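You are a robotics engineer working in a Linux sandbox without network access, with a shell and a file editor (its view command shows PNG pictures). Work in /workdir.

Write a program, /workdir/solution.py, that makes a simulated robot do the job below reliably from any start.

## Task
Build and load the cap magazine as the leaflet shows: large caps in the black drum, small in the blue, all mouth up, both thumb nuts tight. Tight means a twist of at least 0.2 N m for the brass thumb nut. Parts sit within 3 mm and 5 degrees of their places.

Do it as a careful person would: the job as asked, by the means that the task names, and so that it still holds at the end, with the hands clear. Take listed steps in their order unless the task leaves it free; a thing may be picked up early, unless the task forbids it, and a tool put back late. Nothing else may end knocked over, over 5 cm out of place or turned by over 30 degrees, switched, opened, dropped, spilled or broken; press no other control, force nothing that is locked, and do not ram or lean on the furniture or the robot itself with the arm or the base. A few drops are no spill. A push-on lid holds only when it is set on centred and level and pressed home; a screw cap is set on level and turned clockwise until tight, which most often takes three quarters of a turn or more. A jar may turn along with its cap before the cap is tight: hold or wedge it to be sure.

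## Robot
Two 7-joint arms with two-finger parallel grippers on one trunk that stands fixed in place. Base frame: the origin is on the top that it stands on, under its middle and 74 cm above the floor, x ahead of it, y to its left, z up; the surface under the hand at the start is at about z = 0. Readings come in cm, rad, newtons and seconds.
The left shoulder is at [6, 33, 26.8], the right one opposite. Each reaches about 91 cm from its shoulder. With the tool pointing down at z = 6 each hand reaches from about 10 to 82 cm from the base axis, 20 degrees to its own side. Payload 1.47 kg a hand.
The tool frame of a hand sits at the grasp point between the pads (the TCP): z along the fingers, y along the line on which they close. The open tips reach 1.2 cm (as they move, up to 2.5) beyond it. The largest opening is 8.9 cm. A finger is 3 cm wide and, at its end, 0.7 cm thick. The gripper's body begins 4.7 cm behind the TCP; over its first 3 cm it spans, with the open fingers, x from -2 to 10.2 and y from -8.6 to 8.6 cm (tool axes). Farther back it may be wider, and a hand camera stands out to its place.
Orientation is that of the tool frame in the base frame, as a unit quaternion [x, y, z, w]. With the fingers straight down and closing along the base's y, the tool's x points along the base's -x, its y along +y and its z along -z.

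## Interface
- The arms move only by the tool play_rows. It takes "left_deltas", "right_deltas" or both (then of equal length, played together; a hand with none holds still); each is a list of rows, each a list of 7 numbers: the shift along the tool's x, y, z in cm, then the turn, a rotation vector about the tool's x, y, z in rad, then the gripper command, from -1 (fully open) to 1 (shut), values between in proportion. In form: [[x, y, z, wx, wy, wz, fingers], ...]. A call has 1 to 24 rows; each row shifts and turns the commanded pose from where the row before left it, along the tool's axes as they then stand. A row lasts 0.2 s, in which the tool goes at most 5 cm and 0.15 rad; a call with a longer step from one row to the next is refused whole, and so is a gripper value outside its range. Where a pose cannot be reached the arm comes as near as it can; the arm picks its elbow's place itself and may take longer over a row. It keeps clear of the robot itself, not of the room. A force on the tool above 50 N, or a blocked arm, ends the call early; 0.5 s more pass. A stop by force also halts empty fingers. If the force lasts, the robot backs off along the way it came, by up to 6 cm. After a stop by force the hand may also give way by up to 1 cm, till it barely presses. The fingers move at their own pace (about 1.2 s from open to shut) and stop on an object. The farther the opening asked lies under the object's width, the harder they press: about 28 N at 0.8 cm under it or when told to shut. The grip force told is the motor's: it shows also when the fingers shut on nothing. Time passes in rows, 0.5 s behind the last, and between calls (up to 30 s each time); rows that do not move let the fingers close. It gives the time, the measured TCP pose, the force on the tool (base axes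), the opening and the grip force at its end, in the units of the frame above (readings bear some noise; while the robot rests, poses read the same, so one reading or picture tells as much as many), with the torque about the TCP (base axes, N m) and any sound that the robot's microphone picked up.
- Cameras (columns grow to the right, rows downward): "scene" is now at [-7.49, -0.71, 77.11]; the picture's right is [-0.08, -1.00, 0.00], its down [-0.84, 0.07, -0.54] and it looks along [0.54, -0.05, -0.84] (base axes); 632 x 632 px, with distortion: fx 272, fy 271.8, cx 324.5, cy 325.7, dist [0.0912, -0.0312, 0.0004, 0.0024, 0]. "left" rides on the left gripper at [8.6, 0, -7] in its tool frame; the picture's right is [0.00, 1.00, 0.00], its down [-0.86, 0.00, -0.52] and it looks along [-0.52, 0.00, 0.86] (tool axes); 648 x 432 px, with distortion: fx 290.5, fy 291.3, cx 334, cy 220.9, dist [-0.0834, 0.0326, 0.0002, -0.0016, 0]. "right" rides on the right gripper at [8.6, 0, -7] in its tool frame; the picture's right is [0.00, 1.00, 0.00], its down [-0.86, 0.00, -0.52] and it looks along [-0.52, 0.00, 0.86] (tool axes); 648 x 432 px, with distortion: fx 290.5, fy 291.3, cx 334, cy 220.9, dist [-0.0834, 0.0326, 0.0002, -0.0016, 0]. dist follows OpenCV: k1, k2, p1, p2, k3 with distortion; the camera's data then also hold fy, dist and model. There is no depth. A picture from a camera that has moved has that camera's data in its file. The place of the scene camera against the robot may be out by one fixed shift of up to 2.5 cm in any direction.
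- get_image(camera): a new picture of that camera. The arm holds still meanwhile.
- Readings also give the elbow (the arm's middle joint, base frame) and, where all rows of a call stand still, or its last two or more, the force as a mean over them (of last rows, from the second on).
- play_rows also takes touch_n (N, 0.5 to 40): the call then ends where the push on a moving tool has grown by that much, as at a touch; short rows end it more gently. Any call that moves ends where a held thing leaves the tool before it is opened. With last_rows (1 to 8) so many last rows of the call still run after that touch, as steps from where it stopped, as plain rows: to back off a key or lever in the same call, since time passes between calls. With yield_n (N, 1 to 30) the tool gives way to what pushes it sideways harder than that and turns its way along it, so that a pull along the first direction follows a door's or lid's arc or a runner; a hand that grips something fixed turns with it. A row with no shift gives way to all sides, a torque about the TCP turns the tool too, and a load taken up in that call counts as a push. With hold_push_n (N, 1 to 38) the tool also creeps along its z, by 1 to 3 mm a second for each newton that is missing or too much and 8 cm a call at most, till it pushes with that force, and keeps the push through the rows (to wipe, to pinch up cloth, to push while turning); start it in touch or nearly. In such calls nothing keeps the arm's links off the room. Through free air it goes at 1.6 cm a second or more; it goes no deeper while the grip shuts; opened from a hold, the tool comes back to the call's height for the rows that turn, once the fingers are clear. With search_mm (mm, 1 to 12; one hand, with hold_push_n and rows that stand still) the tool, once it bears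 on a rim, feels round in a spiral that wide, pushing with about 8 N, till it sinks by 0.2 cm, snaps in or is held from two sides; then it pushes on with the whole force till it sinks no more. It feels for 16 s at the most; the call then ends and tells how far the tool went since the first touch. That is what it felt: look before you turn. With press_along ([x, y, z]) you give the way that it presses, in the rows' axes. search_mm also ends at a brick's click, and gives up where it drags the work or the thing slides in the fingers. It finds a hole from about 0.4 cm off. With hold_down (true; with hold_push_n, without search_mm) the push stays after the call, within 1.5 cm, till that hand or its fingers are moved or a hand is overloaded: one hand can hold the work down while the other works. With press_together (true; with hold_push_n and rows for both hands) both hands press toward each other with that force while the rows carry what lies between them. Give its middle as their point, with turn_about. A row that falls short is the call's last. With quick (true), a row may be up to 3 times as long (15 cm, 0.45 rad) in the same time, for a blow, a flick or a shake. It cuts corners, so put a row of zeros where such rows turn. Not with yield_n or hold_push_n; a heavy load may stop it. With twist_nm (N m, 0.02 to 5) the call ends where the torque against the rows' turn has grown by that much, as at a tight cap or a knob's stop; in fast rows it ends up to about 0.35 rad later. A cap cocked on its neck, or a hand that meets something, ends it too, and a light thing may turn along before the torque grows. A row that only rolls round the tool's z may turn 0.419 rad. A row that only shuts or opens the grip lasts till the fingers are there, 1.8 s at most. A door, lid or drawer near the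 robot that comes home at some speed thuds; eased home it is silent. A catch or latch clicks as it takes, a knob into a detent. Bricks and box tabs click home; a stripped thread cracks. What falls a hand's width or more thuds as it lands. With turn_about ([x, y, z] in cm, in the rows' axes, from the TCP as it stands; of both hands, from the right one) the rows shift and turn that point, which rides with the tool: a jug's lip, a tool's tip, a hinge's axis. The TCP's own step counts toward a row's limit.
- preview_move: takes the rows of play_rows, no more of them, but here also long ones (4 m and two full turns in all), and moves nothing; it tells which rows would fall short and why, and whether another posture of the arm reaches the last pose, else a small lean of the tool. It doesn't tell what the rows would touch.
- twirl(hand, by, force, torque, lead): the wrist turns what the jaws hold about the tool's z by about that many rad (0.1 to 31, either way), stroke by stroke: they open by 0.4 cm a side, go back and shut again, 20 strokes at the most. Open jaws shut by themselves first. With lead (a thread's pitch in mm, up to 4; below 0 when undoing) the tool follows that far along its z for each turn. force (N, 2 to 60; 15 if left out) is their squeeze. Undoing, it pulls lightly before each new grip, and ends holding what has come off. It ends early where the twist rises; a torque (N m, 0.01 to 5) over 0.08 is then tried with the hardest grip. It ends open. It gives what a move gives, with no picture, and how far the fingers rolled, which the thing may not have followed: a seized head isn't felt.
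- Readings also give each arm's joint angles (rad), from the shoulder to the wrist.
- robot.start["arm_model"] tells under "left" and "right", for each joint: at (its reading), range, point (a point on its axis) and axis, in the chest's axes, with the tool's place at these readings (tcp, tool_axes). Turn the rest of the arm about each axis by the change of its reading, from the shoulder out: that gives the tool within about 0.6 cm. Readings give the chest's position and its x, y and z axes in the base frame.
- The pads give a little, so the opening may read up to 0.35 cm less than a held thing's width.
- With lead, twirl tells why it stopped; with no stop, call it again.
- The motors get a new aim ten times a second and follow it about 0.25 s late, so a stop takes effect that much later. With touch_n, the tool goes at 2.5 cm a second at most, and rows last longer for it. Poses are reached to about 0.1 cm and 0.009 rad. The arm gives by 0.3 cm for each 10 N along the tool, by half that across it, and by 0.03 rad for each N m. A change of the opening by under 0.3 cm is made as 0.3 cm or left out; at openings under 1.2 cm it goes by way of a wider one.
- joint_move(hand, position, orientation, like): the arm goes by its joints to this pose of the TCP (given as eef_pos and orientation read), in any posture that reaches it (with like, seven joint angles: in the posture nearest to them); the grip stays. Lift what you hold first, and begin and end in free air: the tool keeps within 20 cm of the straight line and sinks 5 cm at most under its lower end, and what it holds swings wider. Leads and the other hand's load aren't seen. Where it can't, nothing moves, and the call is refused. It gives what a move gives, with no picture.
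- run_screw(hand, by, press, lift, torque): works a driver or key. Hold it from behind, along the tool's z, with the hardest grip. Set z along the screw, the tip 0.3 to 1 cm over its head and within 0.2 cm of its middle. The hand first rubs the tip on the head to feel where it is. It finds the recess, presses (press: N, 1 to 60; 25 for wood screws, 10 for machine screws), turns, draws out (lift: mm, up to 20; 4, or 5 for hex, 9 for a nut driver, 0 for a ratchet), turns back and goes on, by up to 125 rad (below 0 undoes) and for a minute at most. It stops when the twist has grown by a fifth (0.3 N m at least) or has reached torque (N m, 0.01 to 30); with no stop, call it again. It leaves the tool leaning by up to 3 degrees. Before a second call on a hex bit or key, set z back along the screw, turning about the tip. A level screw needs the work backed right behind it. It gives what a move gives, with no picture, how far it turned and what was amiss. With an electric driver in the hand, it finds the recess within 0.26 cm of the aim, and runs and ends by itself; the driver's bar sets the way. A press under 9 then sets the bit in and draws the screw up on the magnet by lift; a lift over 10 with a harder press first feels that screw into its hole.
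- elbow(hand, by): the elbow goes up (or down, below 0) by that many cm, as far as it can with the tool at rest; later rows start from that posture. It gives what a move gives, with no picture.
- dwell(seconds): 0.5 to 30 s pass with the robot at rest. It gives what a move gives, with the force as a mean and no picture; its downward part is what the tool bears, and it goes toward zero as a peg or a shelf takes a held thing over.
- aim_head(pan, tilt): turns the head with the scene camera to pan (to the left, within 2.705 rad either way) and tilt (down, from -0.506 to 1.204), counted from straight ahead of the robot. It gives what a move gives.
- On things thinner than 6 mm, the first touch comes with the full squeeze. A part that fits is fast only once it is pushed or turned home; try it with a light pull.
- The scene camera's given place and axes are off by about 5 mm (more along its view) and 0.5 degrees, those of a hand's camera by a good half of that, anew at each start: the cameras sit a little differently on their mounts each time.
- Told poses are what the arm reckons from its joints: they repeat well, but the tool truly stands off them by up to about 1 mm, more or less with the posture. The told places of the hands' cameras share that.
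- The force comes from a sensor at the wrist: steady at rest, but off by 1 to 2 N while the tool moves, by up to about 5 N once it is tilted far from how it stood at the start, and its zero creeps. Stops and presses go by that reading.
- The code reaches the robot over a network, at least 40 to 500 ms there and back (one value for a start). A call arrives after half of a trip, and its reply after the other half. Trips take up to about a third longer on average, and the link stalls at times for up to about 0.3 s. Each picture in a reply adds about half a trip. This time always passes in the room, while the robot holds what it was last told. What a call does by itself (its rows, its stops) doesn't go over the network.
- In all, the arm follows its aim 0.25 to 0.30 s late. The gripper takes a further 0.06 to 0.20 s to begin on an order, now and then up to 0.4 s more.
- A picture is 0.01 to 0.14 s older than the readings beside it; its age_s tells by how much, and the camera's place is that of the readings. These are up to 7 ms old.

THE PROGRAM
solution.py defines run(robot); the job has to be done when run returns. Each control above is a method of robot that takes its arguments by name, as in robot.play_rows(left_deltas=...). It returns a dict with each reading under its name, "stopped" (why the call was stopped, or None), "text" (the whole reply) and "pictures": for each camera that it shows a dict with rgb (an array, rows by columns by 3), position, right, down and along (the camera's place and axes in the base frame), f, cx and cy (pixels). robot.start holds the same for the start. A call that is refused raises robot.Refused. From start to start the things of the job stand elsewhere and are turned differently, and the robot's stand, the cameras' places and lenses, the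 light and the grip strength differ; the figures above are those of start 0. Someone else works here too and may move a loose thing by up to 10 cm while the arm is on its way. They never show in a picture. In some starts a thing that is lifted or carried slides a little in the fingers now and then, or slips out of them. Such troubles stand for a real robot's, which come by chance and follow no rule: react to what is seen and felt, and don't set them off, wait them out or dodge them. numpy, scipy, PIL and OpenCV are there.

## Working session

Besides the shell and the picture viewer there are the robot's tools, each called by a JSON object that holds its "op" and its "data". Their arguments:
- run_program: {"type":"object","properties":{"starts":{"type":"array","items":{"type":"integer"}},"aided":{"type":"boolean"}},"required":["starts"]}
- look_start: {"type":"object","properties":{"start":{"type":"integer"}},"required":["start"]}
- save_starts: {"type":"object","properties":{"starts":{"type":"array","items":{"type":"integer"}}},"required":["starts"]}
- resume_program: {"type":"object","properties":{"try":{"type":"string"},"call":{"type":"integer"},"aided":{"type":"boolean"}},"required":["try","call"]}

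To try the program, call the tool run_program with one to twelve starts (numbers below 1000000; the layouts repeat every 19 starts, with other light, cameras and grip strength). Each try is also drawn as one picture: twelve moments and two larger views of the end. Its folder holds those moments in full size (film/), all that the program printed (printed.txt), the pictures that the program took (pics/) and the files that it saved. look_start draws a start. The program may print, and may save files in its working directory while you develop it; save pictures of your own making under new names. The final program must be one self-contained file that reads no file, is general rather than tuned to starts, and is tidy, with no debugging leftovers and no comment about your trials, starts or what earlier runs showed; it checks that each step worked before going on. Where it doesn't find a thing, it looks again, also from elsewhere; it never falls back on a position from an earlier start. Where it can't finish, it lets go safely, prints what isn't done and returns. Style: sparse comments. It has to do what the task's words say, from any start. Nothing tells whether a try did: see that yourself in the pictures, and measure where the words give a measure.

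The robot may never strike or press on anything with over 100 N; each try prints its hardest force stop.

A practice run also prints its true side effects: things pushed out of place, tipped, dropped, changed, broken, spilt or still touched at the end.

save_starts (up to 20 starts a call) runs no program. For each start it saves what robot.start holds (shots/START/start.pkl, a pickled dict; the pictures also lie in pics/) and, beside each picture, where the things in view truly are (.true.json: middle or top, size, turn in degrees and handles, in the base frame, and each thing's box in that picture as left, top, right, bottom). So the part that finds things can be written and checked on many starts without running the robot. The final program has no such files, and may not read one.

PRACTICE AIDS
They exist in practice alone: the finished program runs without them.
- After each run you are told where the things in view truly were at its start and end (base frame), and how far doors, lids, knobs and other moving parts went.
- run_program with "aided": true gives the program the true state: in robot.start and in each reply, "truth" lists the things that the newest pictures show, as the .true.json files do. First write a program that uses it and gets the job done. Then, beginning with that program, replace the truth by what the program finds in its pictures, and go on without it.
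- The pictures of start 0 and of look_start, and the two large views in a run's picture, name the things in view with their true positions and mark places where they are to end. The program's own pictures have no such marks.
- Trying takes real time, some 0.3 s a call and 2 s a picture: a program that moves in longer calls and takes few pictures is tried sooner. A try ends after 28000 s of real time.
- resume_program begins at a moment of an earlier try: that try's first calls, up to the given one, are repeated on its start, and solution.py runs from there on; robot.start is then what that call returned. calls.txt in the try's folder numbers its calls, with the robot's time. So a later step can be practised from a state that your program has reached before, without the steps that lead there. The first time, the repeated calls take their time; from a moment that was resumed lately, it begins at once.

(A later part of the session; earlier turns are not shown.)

```bash
cd /workdir; cat src/g_moves.py src/h_survey.py
```

```text
# Getting about.

SPINS = np.arange(24) * np.pi / 12
LIFT = 4.2


class Mover:
    """Moves one arm at a time over the table while the other one is parked."""

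    def __init__(self, robot):
        self.robot = robot
        self.readings = dict(robot.start)
        self.arms = [Arm(robot, side, self.readings) for side in SHOULDERS]
        self.active = None
        self.table = None
        self.berths, self.troubles = {}, []

    def other(self, arm):
        return self.arms[1 - self.arms.index(arm)]

    @staticmethod
    def folded(arm, outward):
        bearing = outward * np.sign(SHOULDERS[arm.side][1])
        return frame(SHOULDERS[arm.side] * (1, 1, 0)) @ yawed(bearing) @ frame((31, 0, 39)) @ hand_down(np.pi)

    def parking(self, arm):
        """A pose in which an arm is out of the other's way, and the room that it takes there."""
        if arm not in self.berths:
            walls = np.vstack([self.table.furniture(), MAST])
            poses = [self.folded(arm, outward) for outward in (1.1, 0.5, 0.0)]
            pose = next((p for p in poses if self.gaps(arm, posture(arm.side, p)[0], OPEN, walls) > 4), poses[-1])
            self.berths[arm] = pose, arm.prisms(pose)
        return self.berths[arm]

    def park(self):
        self.go(self.active, self.parking(self.active)[0])

    def use(self, arm):
        if self.active not in (arm, None):
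            self.park()
        self.active = arm

    def obstacles(self, arm, without=None):
        return np.vstack([self.table.obstacles(without), self.parking(self.other(arm))[1]])

    @staticmethod
    def gaps(arm, joints, width, obstacles, load=(), skim=False):
        """The room around the arm at these joint angles; with skim, what it stays just above doesn't count."""
        balls = arm.balls(joints, width, load)
        lowest = balls[..., 2] - balls[..., 3]
        if skim:
            obstacles = obstacles[obstacles[:, 7] > lowest.min() - 0.08]
        return np.minimum(clearance(balls, obstacles), (lowest + (balls[..., 3] == 0)).min(-1))

    def strain(self, arm, poses, width, obstacles, rise=0.0):
        """What it costs to come down to each pose; infinite where that can't be done."""
        cost = np.zeros(len(poses))
        for lifted in {0.0, rise}:
            joints, slack = posture(arm.side, backed(poses, lifted))
            cost += np.where(slack > 0, 0.6 * (1 - np.clip(slack, 0, 1)) ** 2, np.inf)
            cost += 6 * ramp(abs(joints[:, 0]), 1.2, 1.7)
            able = np.isfinite(cost)
            if able.any():
                gap = self.gaps(arm, joints[able], width, obstacles, skim=True)
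                cost[able] += np.where(gap > 0.05, 4 * (1 - np.clip(gap / 0.9, 0, 1)) ** 2, np.inf)
        return cost

    def travel(self, arm, poses):
        """Roughly the seconds that it takes to get to each pose."""
        start = arm.pose if self.active in (arm, None) else self.parking(arm)[0]
        roll = abs(posture(arm.side, poses)[0][..., 6] - posture(arm.side, start)[0][6])
        change = 4.0 * (self.active not in (arm, None))
        return np.linalg.norm(place_of(poses) - place_of(start), axis=-1) / 25 + roll + change

    def ways(self, arm, start, goal, by_rows):
        """Lists of legs (end, spin) to try, the better ones first; a leg without a spin is a swing by the joints."""
        def level(pose, height):
            return raised(pose, max(0.0, height - pose[2, 3]))

        top = max(start[2, 3], goal[2, 3])
        heights = [0, *(top + np.array([0, 1.5, 3, 6, 10])), *[h for h in (24, 32, 39) if h > top + 12]]
        short = wrap(yaw_of(goal) - yaw_of(start))
        manners = [(short, short - 2 * np.pi * np.sign(short)), (None,)]
        for spins in manners if by_rows else manners[::-1]:
            for height, spin in itertools.product(heights, spins):
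                yield [(level(start, height), 0.0), (level(goal, height), spin), (goal, 0.0)]
        for bearing, height, first, last in itertools.product((0.0, -0.5), (39, 22), (0, 14, 30), (0, 14, 30)):
            hub = raised(self.folded(arm, bearing), height - 39)
            yield [(level(start, first), 0.0), (hub, None), (level(goal, last), None), (goal, 0.0)]

    def way(self, arm, goal, load, refused):
        """The legs (start, end, spin) of a way that is as clear as a margin asks, or else as its ends are."""
        obstacles, width = self.obstacles(arm), max(arm.width, arm.opening)
        ends = self.gaps(arm, np.array([arm.joints, posture(arm.side, goal)[0]]), width, obstacles, load).min()
        by_rows = dot(arm.pose[:3, 2], goal[:3, 2]) > 0.6 and (len(load) > 0 or self.travel(arm, goal) < 0.7)
        for share, way in itertools.product((1.0, 0.45), self.ways(arm, arm.pose, goal, by_rows)):
            legs, start, joints = [], arm.pose, arm.joints
            for end, spin in way:
                if np.allclose(start, end, atol=0.01):
                    continue
                if spin is None and (len(refused) > 2 or any(np.allclose(end, to, atol=2) for to in refused)):
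                    break
                path = arm.arc(joints, end) if spin is None else arm.track(joints, line(start, end, 1.2, spin))
                margin = min(share * (1.8 if spin is None else 1.1), ends - 0.15)
                if path is None or arm.drift(path[-1], end) > max(0.7, arm.drift(joints, start) + 0.15):
                    break
                if self.gaps(arm, path, width, obstacles, load).min() < margin:
                    break
                legs.append((start, end, spin))
                start, joints = end, path[-1]
            else:
                return legs
        raise Trouble("there is no free way")

    def go(self, arm, goal, load=(), refused=()):
        """Moves the tool, and the points of a load given in its frame, to a pose."""
        self.use(arm)
        for swings, legs in itertools.groupby(self.way(arm, goal, load, refused), lambda leg: leg[2] is None):
            if swings:
                for _, end, _ in legs:
                    try:
                        unhindered(arm.swing(end))
                    except Refusal:
                        return self.go(arm, goal, load, (*refused, end))
            else:
                poses = np.concatenate([line(a, b, 3.5 if len(load) else 4.5, spin) for a, b, spin in legs])
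                unhindered(arm.follow(np.concatenate([poses, poses[-1:]])))
        if np.linalg.norm(place_of(arm.pose) - place_of(goal)) > 1.0:
            raise Trouble("the arm fell short")

    def lookout(self, arms, target, distance, roll=None):
        """An arm and its pose for looking down at a target from a distance."""
        options = []
        for arm, tilt in itertools.product(arms, (-0.35, 0.0, -0.6, 0.3)):
            poses = frame(target) @ hand_down(SPINS, tilt) @ frame(-CAMERA - distance * np.array([-0.45, 0, 0.89]))
            cost = self.strain(arm, poses, OPEN, self.obstacles(arm)) + 2.5 * abs(tilt + 0.3)
            joints = posture(arm.side, poses)[0]
            cost += 5 * (self.gaps(arm, joints, OPEN, self.obstacles(arm)) < 2.5)
            if roll is None:
                cost += 0.3 * self.travel(arm, poses)
            else:
                cost += 3 * abs(joints[:, 6] - roll)
            options.append((cost.min(), arm, poses[cost.argmin()]))
        cost, arm, pose = min(options, key=lambda option: option[0])
        if not np.isfinite(cost):
            raise Trouble("there is no place to look from")
        return arm, pose

# Getting to know the table.

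class Surveyor(Mover):

    def fold_arms(self):
        for arm in self.arms:
            goal = self.folded(arm, 0.0)
            try:
                arm.swing(goal)
            except Refusal:
                arm.slide(frame(place_of(goal)) @ hand_down(yaw_of(arm.pose)), 4.5)
                arm.swing(goal)

    def find_bench(self):
        for aim in (None, (0.0, 1.0), (0.5, 0.9), (-0.5, 0.9), (0.0, 0.7)):
            if aim:
                self.robot.aim_head(pan=aim[0], tilt=aim[1])
            view = View(self.robot.get_image(camera="scene")["pictures"]["scene"])
            view.grade()
            base = find_base(view)
            found = None if base is None else find_leaflet(view, base)
            if found:
                return Table(*found)
        raise Trouble("the base and the leaflet are not to be seen")

    def calibrate_cameras(self):
        """Looks at the base's screws with each hand from several sides; gives the views."""
        table, views, sights = self.table, [], []
        arms = sorted(self.arms, key=lambda a: -np.linalg.norm(SHOULDERS[a.side] - place_of(table.bench)))
        self.active = arms[1]
        for arm in arms:
            good = 0
            for roll, distance in ((2.2, 27), (0.0, 22), (-2.2, 30), (-1.1, 24), (1.1, 24), (0.0, 32)):
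                view = self.view_of([arm], place_of(table.bench), distance, roll)
                if view is None:
                    continue
                ways = np.vstack([slides(2.5, 0.05), (0, 0, 0.6, 0, 0, 0)])
                bench, score, _ = view.fit(table.bench, [BASE.body], ways, view.orange)
                screws = find_screws(view, bench) if score > 0.35 else []
                sights += [(arm.side, view, index, view.project(place)) for index, place in screws]
                views.append((arm, view))
                good += len(screws) > 2
                if screws:
                    table.bench = raised(bench, -bench[2, 3])
                if good == 3:
                    break
            if good < 2:
                raise Trouble(f"the {arm.side} camera does not see the base's screws")
        table.bench, fixes, error = calibrate(sights, table.bench)
        if error > 0.8:
            raise Trouble("the cameras do not agree on the base")
        for arm, view in views:
            arm.offset, arm.mount = fixes[arm.side]
            view.correct(arm.offset, arm.mount)
        return [view for _, view in views]

    def read_labels(self, views):
        """The sign of the base's y at the end that the blue label marks."""
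        blue = np.zeros(len(LABELS))
        for view, (index, label) in itertools.product(views, enumerate(LABELS)):
            pixels = view.project(carried(self.table.bench, label + box((-0.3, 0, 0.3), np.linspace(-1, 1, 7), (0,))))
            colour = view.sample(view.colour, pixels)
            blue[index] += ((colour[:, 2] - colour[:, 0] > 0.5) * view.sample(view.open, pixels)).sum()
        if blue.max() < 5:
            raise Trouble("the labels on the base are not to be seen")
        return np.sign(LABELS[blue.argmax(), 1])

    def view_of(self, arms, target, distance, roll=None):
        """A picture of a place from a distance, or None if no hand gets there."""
        try:
            arm, pose = self.lookout(arms, target, distance, roll)
            self.use(arm)
            arm.open(OPEN)
            self.go(arm, pose)
        except Trouble as trouble:
            self.troubles.append(str(trouble))
            return None
        return arm.look()

    def search(self, kinds, around, looks):
        """Looks over the parts of the table not seen yet, nearest first, until no thing of these kinds is missing."""
        table = self.table
        table.unseen &= beside(table.spots, table.furniture()) > 1.5
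        table.unseen &= clearance(np.insert(table.spots, 3, 0, axis=1)[:, None], np.vstack([MAST, COLUMNS])) > 1.5
        for _ in range(looks):
            if not table.missing(kinds) or not table.unseen.any():
                break
            spots = table.spots[table.unseen]
            crowd = (np.linalg.norm(spots[:, None] - spots, axis=-1) < 12).sum(1)
            first = spots[(np.linalg.norm((spots - around)[:, :2], axis=1) - 3 * np.sqrt(crowd)).argmin()]
            table.unseen &= np.linalg.norm(table.spots - first, axis=1) > 4
            view = self.view_of(self.arms, first, 33)
            if view:
                table.absorb(view)

    def locate(self, seat, near):
        """Looks from several sides for a drum or the cover, which may have fallen onto something or into its seat."""
        table, kind = self.table, seat.kind
        for _ in range(2):
            views = list(filter(None, (self.view_of([self.active], near, 25, roll) for roll in (-1.8, 0.0, 1.8))))
            if len(views) < 2:
                return
            for view in views:
                table.absorb(view)
            thing = find_leaning(views, kind, near)
            if thing.quality > 0.5 and apart(thing.pose, frame(near)) < 7:
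                break
            near = place_of(thing.pose) * (1, 1, 0)
        if thing.quality > 0.5:
            seat.filled = abs(thing.pose - seat.pose)[:3, 2:].max() < 0.25 and any(sits(view, seat) for view in views)
            table.loose = [other for other in table.loose if other.kind is not kind] + [thing] * (not seat.filled)

    def seek(self, seat):
        """Looks for the parts for a seat whose place is not known; tells whether any is to be had."""
        table, kind, near = self.table, seat.kind, place_of(self.active.pose) * (1, 1, 0)
        if kind.period and table.missing([kind], lambda thing: thing.on_table):
            self.locate(seat, near)
        base = place_of(table.bench)
        for target, distance, roll in ((near, 24, None), (base, 24, -1.6), (near, 30, 0.0), (base, 24, 1.6)):
            view = table.missing([kind]) and self.view_of([self.active], target, distance, roll)
            if view:
                table.absorb(view)
        self.search([kind], near, 4)
        if table.missing([kind]) and not table.like(kind):
            table.doubt(near, 200)
            self.search([kind], near, 24)
        return bool(table.like(kind)) or not table.missing([kind])

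    def survey(self):
        self.fold_arms()
        self.table = table = self.find_bench()
        views = self.calibrate_cameras()
        for view in views:
            table.absorb(view)
        self.search(LOOSE, carried(table.bench, [(-8, 0, 0)])[0], 14)
        table.lay_out(self.read_labels(views))
        for thing in table.loose:
            thing.disturbed = False
```

```bash
cd /workdir; cat src/i_handle.py src/j_job.py
```

```text
# Taking and setting down.

TILTS = (0.0, -0.2, 0.2, -0.4, 0.4, -0.55, 0.55, -0.7, 0.7, -0.85)
SPARE = 0.9
# On a lying part's footing: the grip from which a quarter turn stands it up.
STAND_UP = frame((0.55, 0, 0.1)) @ hand_down(0.0, -1.08) @ frame((PAD, 0, -tip_length(0)))


def grasps(floor, width, tilt, offset=0.0, bite=0.25):
    """Tool poses over the origin, one for each spin, with the tips lowest at floor.

    The origin lies offset from the pads' middle, or else where tilted tips are higher by bite.
    """
    offset = offset or np.sign(tilt) * max(0.0, PAD - bite / max(np.tan(abs(tilt)), 0.01))
    height = floor + (PAD - abs(offset)) * np.sin(abs(tilt))
    return frame(height * UP) @ hand_down(SPINS, tilt) @ frame((-offset, 0, -tip_length(width)))


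def footing(kind, poses, level=0.0):
    """Level frames under the middle of a part, with x the way that it leans."""
    middles = carried(poses, [(0, 0, kind.height / 2)])[..., 0, :]
    return frame(middles * (1, 1, 0) + level * UP) @ yawed(np.arctan2(poses[..., 1, 2], poses[..., 0, 2]))


def rescues(thing):
    """Ways to take a thing that can't go straight to its seat: cost, tool poses, width."""
    kind, rise = thing.kind, thing.pose[2, 2]
    if kind.period:
        for tilt in TILTS[:5]:
            poses = thing.pose @ grasps(kind.floor, kind.width, tilt)
            yield 5 + 4 * abs(tilt), poses[abs(poses[:, 2, 1]) < 0.15], kind.width
        return
    foot, middle = footing(kind, thing.pose, thing.bottom), thing.middle[2] - thing.bottom
    floors, turns = (max(0.15, middle - 0.8), middle - 0.3, middle + 0.25), [(slice(None), 0.0)]
    if abs(rise) < 0.5:
        yield 1, (foot @ STAND_UP)[None], kind.width
        floors, turns = floors[:2], [(sorted({k, 12 - k, 12 + k, -k % 24}), SPINS[k]) for k in (0, 6, 2, 4)]
    stances = [(0.0, shift) for shift in (0.0, -0.8, 0.8, -1.15, 1.15)] + [(tilt, 0.0) for tilt in TILTS[1:]]
    stances += [(tilt, np.copysign(1.15, tilt)) for tilt in TILTS[1:5]]
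    for floor, (spins, turn), (tilt, shift) in itertools.product(floors, turns, stances):
        width = kind.width * np.cos(turn) + kind.height * np.sin(turn)
        width += (rise > 0.5) * kind.height / 2 * np.sqrt(max(0.0, 1 - rise ** 2))
        cost = 8 + 6 * floor + 2 * abs(tilt) + abs(shift) + np.sin(turn) + 3 * np.sin(2 * turn)
        poses = foot @ grasps(floor, width, tilt, shift, 0.9 if rise > 0.5 else 0.25)[spins]
        yield cost + 6 * (rise < -0.5 and -0.8 < tilt < 0.5), poses, width


def squeezed(kind, pose, width):
    """A part's pose in the tool frame once the pads have centred it and, by its sides, turned it into their plane."""
    middle, axis = Thing(kind, pose).middle, pose[:3, 2]
    normal = cross(axis, unit(axis * (1, 0, 1)))
    turn = unit(normal) * np.arcsin(min(1.0, abs(axis[1]))) * (abs(width - kind.width) < 0.2)
    return frame(middle * (1, 0, 1), turn) @ frame(-middle) @ pose


@dataclass(eq=False)
class Plan:
    cost: float
    arm: Arm
    grasp: np.ndarray
    width: float
    end: np.ndarray = None      # the thing's pose in its seat; without one it goes to a free spot


class Handler(Surveyor):

    def __init__(self, robot):
        super().__init__(robot)
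        self.load = None        # what the hand holds, with its pose in the tool frame
        self.retreat = None     # the height from which the hand came down
        self.tried = []

    def effort(self, arm, thing, picks, width):
        """What it costs to take a thing by each of these tool poses."""
        cost = self.strain(arm, picks, width + SPARE, self.obstacles(arm, thing), LIFT)
        for tried in self.tried:
            alike = abs((picks - tried) * (2, 2, 2, 1)) < 0.8
            cost += 2 * alike.all((1, 2)) + 2 * alike[..., 2:].all((1, 2))
        return cost + 0.2 * self.travel(arm, backed(picks, LIFT))

    def plan_move(self, thing, goal, tilts, hover):
        """The easiest way to take a thing that stands on the table and put it at a goal, or None."""
        kind, best = thing.kind, None
        steps = np.arange(len(SPINS))
        fitting = (steps[:, None] - steps) % max(1, round(kind.period / SPINS[1])) == 0
        for tilt, arm in itertools.product(tilts, self.arms):
            if best and best.cost < 4 * abs(tilt):
                break
            holds = grasps(kind.floor, kind.width, tilt)
            picks, puts = thing.pose @ holds, goal @ holds
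            take = self.effort(arm, thing, picks, kind.width) + 1.5 * (kind is COVER) * np.sin(SPINS) ** 2
            if np.isfinite(take).any():
                put = self.strain(arm, puts, kind.width + SPARE, self.obstacles(arm, thing), hover)
                roll = posture(arm.side, picks)[0][:, 6, None] - posture(arm.side, puts)[0][:, 6]
                cost = np.where(fitting, take[:, None] + put + 0.35 * abs(roll) + 4 * abs(tilt), np.inf)
                i, j = np.unravel_index(cost.argmin(), cost.shape)
                if cost[i, j] < (best.cost if best else np.inf):
                    best = Plan(cost[i, j], arm, picks[i], kind.width, goal @ yawed(SPINS[j] - SPINS[i]))
        return best

    def plan_rescue(self, thing):
        best = None
        for (bias, picks, width), arm in itertools.product(rescues(thing), self.arms):
            if best is None or bias < best.cost:
                cost = bias + self.effort(arm, thing, picks, width)
                if cost.min() < (best.cost if best else np.inf):
                    best = Plan(cost.min(), arm, picks[cost.argmin()], width)
        return best

    def examine(self, arm, thing):
        """Looks at a thing from close by and gives it anew, measured finely."""
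        view = arm.look()
        if thing.on_table or not thing.kind.period:
            thing.quality = 0.0
            self.table.absorb(view)
        found = min(self.table.like(thing.kind), key=lambda t: apart(t.pose, thing.pose), default=None)
        if found is not None and apart(found.pose, thing.pose) < 3:
            guesses = (found, thing) if self.table.same_place(found, thing) else (found,)
            pose, score = max((refine(view, guess) for guess in guesses), key=lambda fit: fit[1])
            if score > found.kind.clear:
                found.pose, found.quality = pose, score
            if score > found.kind.clear or found.quality > 0 and not (found.upright and found.on_table):
                return found
            self.table.forget(found)
        self.table.forget(thing)
        raise Trouble(f"the {thing.kind.name} is not where it was")

    def approach(self, thing, plan, planner):
        """Brings a hand over a thing, ready to take it."""
        for _ in range(4):
            arm = plan.arm
            self.use(arm)
            arm.open(plan.width + SPARE)
            self.go(arm, backed(plan.grasp, LIFT))
            thing = self.examine(arm, thing)
            plan = planner(thing)
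            if plan is None:
                break
            near = self.travel(arm, backed(plan.grasp, LIFT)) < (0.5 if plan.end is not None else 0.2)
            if plan.arm is arm and near and dot(arm.pose[:3, 2], plan.grasp[:3, 2]) > 0.95:
                return thing, plan
        raise Trouble(f"there is no way to take the {thing.kind.name}")

    def pinch(self, arm, thing, grasp, width):
        """Comes down around a thing and closes the fingers; gives the height by which the hand stayed short."""
        kind = thing.kind
        arm.open(width + SPARE)
        tips = carried(grasp, box((-PAD, PAD), (0,), (tip_length(width),)))[:, 2].min()
        self.go(arm, backed(grasp, carried(thing.pose, kind.body)[:, 2].max() + 0.8 - tips))
        if not arm.reaches(grasp):
            raise Trouble(f"the {kind.name} is too near the robot")
        self.retreat, thing.disturbed = grasp[2, 3] + LIFT + 0.8 * (not thing.on_table), True
        short = arm.lower(grasp, 0.5, touch_n=5)
        if short > 0.5:
            raise Trouble(f"the fingers met something at the {kind.name}")
        arm.grip((kind.width if thing.upright else min(kind.width, kind.height)) - SPARE)
        return short

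    def steady(self, arm, cap, floor, yaw):
        """Pinches a cap crosswise to a grasp at this yaw and lets go again, which rights it if it leans."""
        width = cap.kind.width + 0.3
        spot = frame(place_of(cap.pose)) @ yawed(yaw)
        picks = np.concatenate([spot @ grasps(floor, width, tilt)[[6, 18]] for tilt in TILTS[:7]])
        cost = self.effort(arm, cap, picks, width) + 4 * abs(picks[:, 2, 0])
        if np.isfinite(cost).any():
            self.pinch(arm, cap, picks[cost.argmin()], width)
            self.release(arm)

    def take(self, thing, plan, planner):
        try:
            thing, plan = self.approach(thing, plan, planner)
        finally:
            self.tried.append(plan.grasp)
        arm, kind = plan.arm, thing.kind
        if plan.end is not None and kind in CAPS and thing.disturbed:
            self.steady(arm, thing, kind.floor, yaw_of(plan.grasp))
        short = self.pinch(arm, thing, plan.grasp, plan.width)
        if not arm.holds or plan.end is not None and (short > 0.3 or abs(arm.width + 0.04 - kind.width) > 0.2):
            arm.grip(plan.width + SPARE)
            raise Trouble(f"the fingers did not close well on a {kind.name}")
        self.table.loose.remove(thing)
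        self.load = Thing(kind, squeezed(kind, np.linalg.inv(arm.pose) @ thing.pose, arm.width))
        return plan

    def back_off(self, arm):
        retreat, self.retreat = self.retreat, None
        unhindered(arm.slide(backed(arm.pose, retreat - arm.pose[2, 3]), 1.5))

    def check_load(self, arm):
        if not arm.holds:
            raise Trouble(f"the {self.load.kind.name} has left the fingers")

    def lift(self, arm):
        self.back_off(arm)
        self.check_load(arm)

    def carry(self, arm, goal):
        load = self.load
        self.go(arm, goal @ np.linalg.inv(load.pose), carried(load.pose, load.kind.shell))
        self.check_load(arm)
        self.retreat = arm.pose[2, 3]

    def release(self, arm):
        if arm.holds:
            arm.grip(arm.width + SPARE)
        self.load, self.retreat = None, arm.pose[2, 3] + LIFT + 0.5
        self.back_off(arm)

    def free_place(self, arm, tilt):
        """A pose on the table for the load with the tool at a tilt, or None; lying, it must be fit to be stood up."""
        kind, table = self.load.kind, self.table
        held = Thing(kind, hand_down(0.0, tilt) @ self.load.pose)
        rest = frame(-held.middle * (1, 1, 0) - held.bottom * UP) @ held.pose
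        handy = (apart(frame(table.spots), table.bench) < 36) & (beside(table.spots, KEEP_OUT) > 8)
        spots = table.spots[table.bare & handy]
        spots = spots[beside(spots, table.obstacles()) > kind.solids[0][2] + 2]
        ends = (frame(spots)[:, None] @ yawed(SPINS) @ rest).reshape(-1, 4, 4)
        tools, onward = ends @ np.linalg.inv(self.load.pose), footing(kind, ends) @ STAND_UP
        lying = abs(rest[2, 2]) < 0.65
        cost = 0.3 * self.travel(arm, tools) + 0.05 * apart(ends, table.bench)
        cost[posture(arm.side, tools)[1] < 0] = np.inf
        if lying:
            cost += 9 * (np.max([posture(side, onward)[1] for side in SHOULDERS], axis=0) < 0.4)
        for tried in self.tried:
            cost += 2 * (apart(ends, tried) < 3)
        best = np.argsort(cost)[:500]
        room = beside(carried(ends[best], kind.shell[::3]), table.obstacles()).min(-1, initial=99)
        cost = cost[best] + self.strain(arm, tools[best], arm.width + SPARE, self.obstacles(arm), LIFT)
        cost += np.where(room > 1, 6 / np.maximum(room, 1), np.inf)
        if lying:
            cost += np.min([np.minimum(12, self.strain(hand, onward[best], 4.0, self.obstacles(hand), LIFT)
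                                       + 2 * (hand is not arm)) for hand in self.arms], axis=0)
        return ends[best[cost.argmin()]] if np.isfinite(cost).any() else None

    def set_down(self, arm):
        """Puts the load on a free spot of the table: upright if the grip allows that, or else so that it lies."""
        x, y, z = self.load.pose[:3, 2]
        upright, present = np.arctan2(-x, -z), np.arcsin(-arm.pose[2, 0])
        lying = wrap(upright + np.pi / 2, np.pi)
        toppling = lying - np.copysign((0.3, 0.55), lying - present) if abs(upright - present) > 2.6 else ()
        tilts = (upright, lying, *toppling, present) if abs(y) < 0.2 else (present,)
        places = (self.free_place(arm, tilt) for tilt in tilts if abs(tilt) < 1.2)
        end = next((place for place in places if place is not None), None)
        if end is None:
            raise Trouble(f"there is no room for the {self.load.kind.name}")
        self.carry(arm, raised(end, LIFT))
        goal = end @ np.linalg.inv(self.load.pose)
        if not arm.slide(raised(goal, 1.6), 1.0, touch_n=4):
            arm.lower(raised(goal, -0.3), 0.25, touch_n=3)
        self.table.loose.append(Thing(self.load.kind, end, 0.0))
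        self.release(arm)
        self.table.absorb(arm.look())

    def tidy(self):
        """After a mishap: gets the hand clear, and puts down what it still holds."""
        arm = self.active
        if self.load and not arm.holds:
            self.load = None
            self.table.doubt(place_of(arm.pose), 14)
        if arm.holds and not self.load:
            arm.grip(arm.width + SPARE)
        if self.retreat is not None:
            self.back_off(arm)
        if self.load:
            self.set_down(arm)


# The job.

TWIST, THREAD_MM = 0.3, 1.25


class Assembler(Handler):

    @staticmethod
    def hover(seat):
        """The height of a part's foot over the table before it is lowered into its seat."""
        return max(seat.mouth, POST_TOP) + 0.8

    @staticmethod
    def depth(seat, floor):
        """How far down a part's foot is brought, with the finger tips floor over that."""
        return max(seat.pose[2, 3], seat.mouth + 0.1 - floor) if seat.kind in CAPS else seat.pose[2, 3] - 0.1

    @staticmethod
    def perched(pose, seat):
        """Whether a part in this pose is a nut on the tip of its stud."""
        return seat.kind is NUT and apart(pose, seat.pose) < 0.5 and pose[2, 3] > NUT_FOOT

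    def plan(self, thing, seat):
        depth = self.depth(seat, seat.kind.floor - 0.1)
        plan = None
        if thing.kind is seat.kind and thing.upright and (thing.on_table or self.perched(thing.pose, seat)):
            plan = self.plan_move(thing, raised(seat.pose, depth - seat.pose[2, 3]),
                                  TILTS[:1] if seat.kind is NUT else TILTS, self.hover(seat) - depth)
        return plan or self.plan_rescue(thing)

    def choose(self, seat):
        """A part for a seat and its plan: strays on the magazine first, then the near and easy, then what hems in."""
        parts = sorted(self.table.like(seat.kind), key=lambda t: (t.on_table, apart(t.pose, self.active.pose)))
        options = []
        for thing in parts:
            plan = self.plan(thing, seat)
            if plan and plan.cost < (2.5 if thing.on_table else 22):
                return thing, plan
            options += [(thing, plan)] * (plan is not None)
        if options:
            return min(options, key=lambda option: option[1].cost)
        for reach, thing, other in itertools.product((1.5, 3.5), parts, self.table.loose):
            if other.kind not in (HOLDER, seat.kind) and beside(thing.middle, prisms_of(other.kind, other.pose)) < reach:
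                plan = self.plan(other, seat)
                if plan:
                    return other, plan
        raise Trouble(f"there is no way to take a {seat.kind.name}")

    def push_home(self, arm, seat, end):
        """Lowers the load into its seat, feeling for the way in if it meets a rim."""
        load, kind, view = self.load, seat.kind, arm.look()
        load.pose = np.linalg.inv(arm.pose) @ fit_held(view, kind, arm.pose @ load.pose)
        if kind in CAPS:
            view.hide([carried(arm.pose @ load.pose, kind.body)], 1)
            end = frame(0.7 * pocket_shift(view, seat)) @ end
        floor = carried(np.linalg.inv(load.pose), box((-PAD, PAD), (0,), (tip_length(kind.width),)))[:, 2].min()
        level = raised(end, -end[2, 3]) @ np.linalg.inv(load.pose)
        inside = seat.pose[2, 3] + 0.3 if kind.period else seat.mouth - 0.17
        arm.lower(raised(level, seat.mouth + 0.35), 1.0, touch_n=5)
        arm.lower(raised(level, self.depth(seat, floor)), 0.25, touch_n=5)
        for _ in range(1 + (kind in DRUMS)):
            self.check_load(arm)
            if (arm.pose @ load.pose)[2, 3] > inside:
                arm.feel(4, 8)
        self.check_load(arm)
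        if (arm.pose @ load.pose)[2, 3] > inside:
            raise Trouble(f"the {kind.name} does not go into its place")

    def twirl(self, arm, seat, way):
        """Turns a nut on (1) or off (-1) until something stops it; gives the reason."""
        lowest = NUT.floor + tip_length(NUT.width)
        for _ in range(7):
            stopped = arm.call("twirl", hand=arm.side, by=31 * way, force=15, torque=TWIST if way > 0 else 1.0,
                               lead=THREAD_MM * way)
            arm.opening = arm.width if arm.width > NUT.width + 0.3 else NUT.width - SPARE
            if stopped:
                return stopped
            height = max(lowest, arm.pose[2, 3] - NUT_FOOT)
            arm.slide(raised(frame(place_of(seat.pose)), height) @ hand_down(yaw_of(arm.pose)))
        return ""

    def tighten(self, arm, seat):
        if "twist" not in self.twirl(arm, seat, 1) or (arm.pose @ self.load.pose)[2, 3] > NUT_FOOT + 0.45:
            self.twirl(arm, seat, -1)
            raise Trouble("the thumb nut does not run down its stud")

    def confirm(self, seats, view=None):
        """Looks, if need be from several sides, whether the parts are in their seats; empties those that fail."""
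        middle = np.mean([place_of(seat.pose) for seat in seats], axis=0)
        for roll in (None, -1.6, 1.6):
            view = view or self.view_of([self.active], middle, 20, roll)
            seats, view = [seat for seat in seats if not (view and sits(view, seat))], None
            if not seats:
                return True
        for seat in seats:
            seat.filled = False
            if not seat.kind.period:
                self.table.loose.append(Thing(seat.kind, raised(seat.pose, 0.3), 0.0))
        return False

    def advance(self, seat):
        """Takes a part for a seat and mounts it, or lays it ready for that."""
        plan = self.take(*self.choose(seat), lambda thing: self.plan(thing, seat))
        arm = plan.arm
        if plan.end is None:
            self.lift(arm)
            self.set_down(arm)
            return
        if not self.perched(arm.pose @ self.load.pose, seat):
            self.lift(arm)
            self.carry(arm, raised(plan.end, self.hover(seat) - plan.end[2, 3]))
        self.push_home(arm, seat, plan.end)
        if seat.kind is NUT:
            self.tighten(arm, seat)
        seat.filled = True
        self.release(arm)
        view = arm.look()
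        if seat.kind in CAPS and not sits(view, seat, 0.2):
            self.steady(arm, seat, seat.mouth + 0.15 - seat.pose[2, 3], yaw_of(seat.pose) + np.pi / 2)
            view = arm.look()
        self.confirm([seat], view)

    def fill(self, seat):
        self.tried = []
        for _ in range(18):
            try:
                self.tidy()
                if seat.filled or not self.seek(seat):
                    break
                if not seat.filled:
                    self.advance(seat)
            except Trouble as trouble:
                self.troubles.append(str(trouble))
        return seat.filled

    def build(self, seats):
        """Fills seats in their order and makes sure of them."""
        for _ in range(3):
            if not all(self.fill(seat) for seat in seats):
                return False
            if self.confirm([seat for seat in seats if not seat.kind.period]):
                return True
        return False

    def work(self):
        self.survey()
        seats = self.table.seats
        under_cover = [seat.kind for seat in seats].index(COVER)
        return self.build(seats[:under_cover]) and self.build(seats[under_cover:])

    def withdraw(self):
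        if self.active is not None:
            for step in (self.tidy, self.tidy, self.park):
                try:
                    step()
                except Trouble as trouble:
                    self.troubles.append(str(trouble))

    def report(self):
        seats = self.table.seats if self.table else []
        empty = [seat.kind.name for seat in seats if not seat.filled]
        if seats and not empty:
            print("The magazine is built and loaded, and both thumb nuts are tight.")
        else:
            print(f"Not mounted: {', '.join(empty) or 'all parts'}. Last trouble: {', '.join(self.troubles[-1:])}.")


def run(robot):
    job = Assembler(robot)
    try:
        job.work()
    except Trouble as trouble:
        job.troubles.append(str(trouble))
    finally:
        job.withdraw()
        job.report()
```

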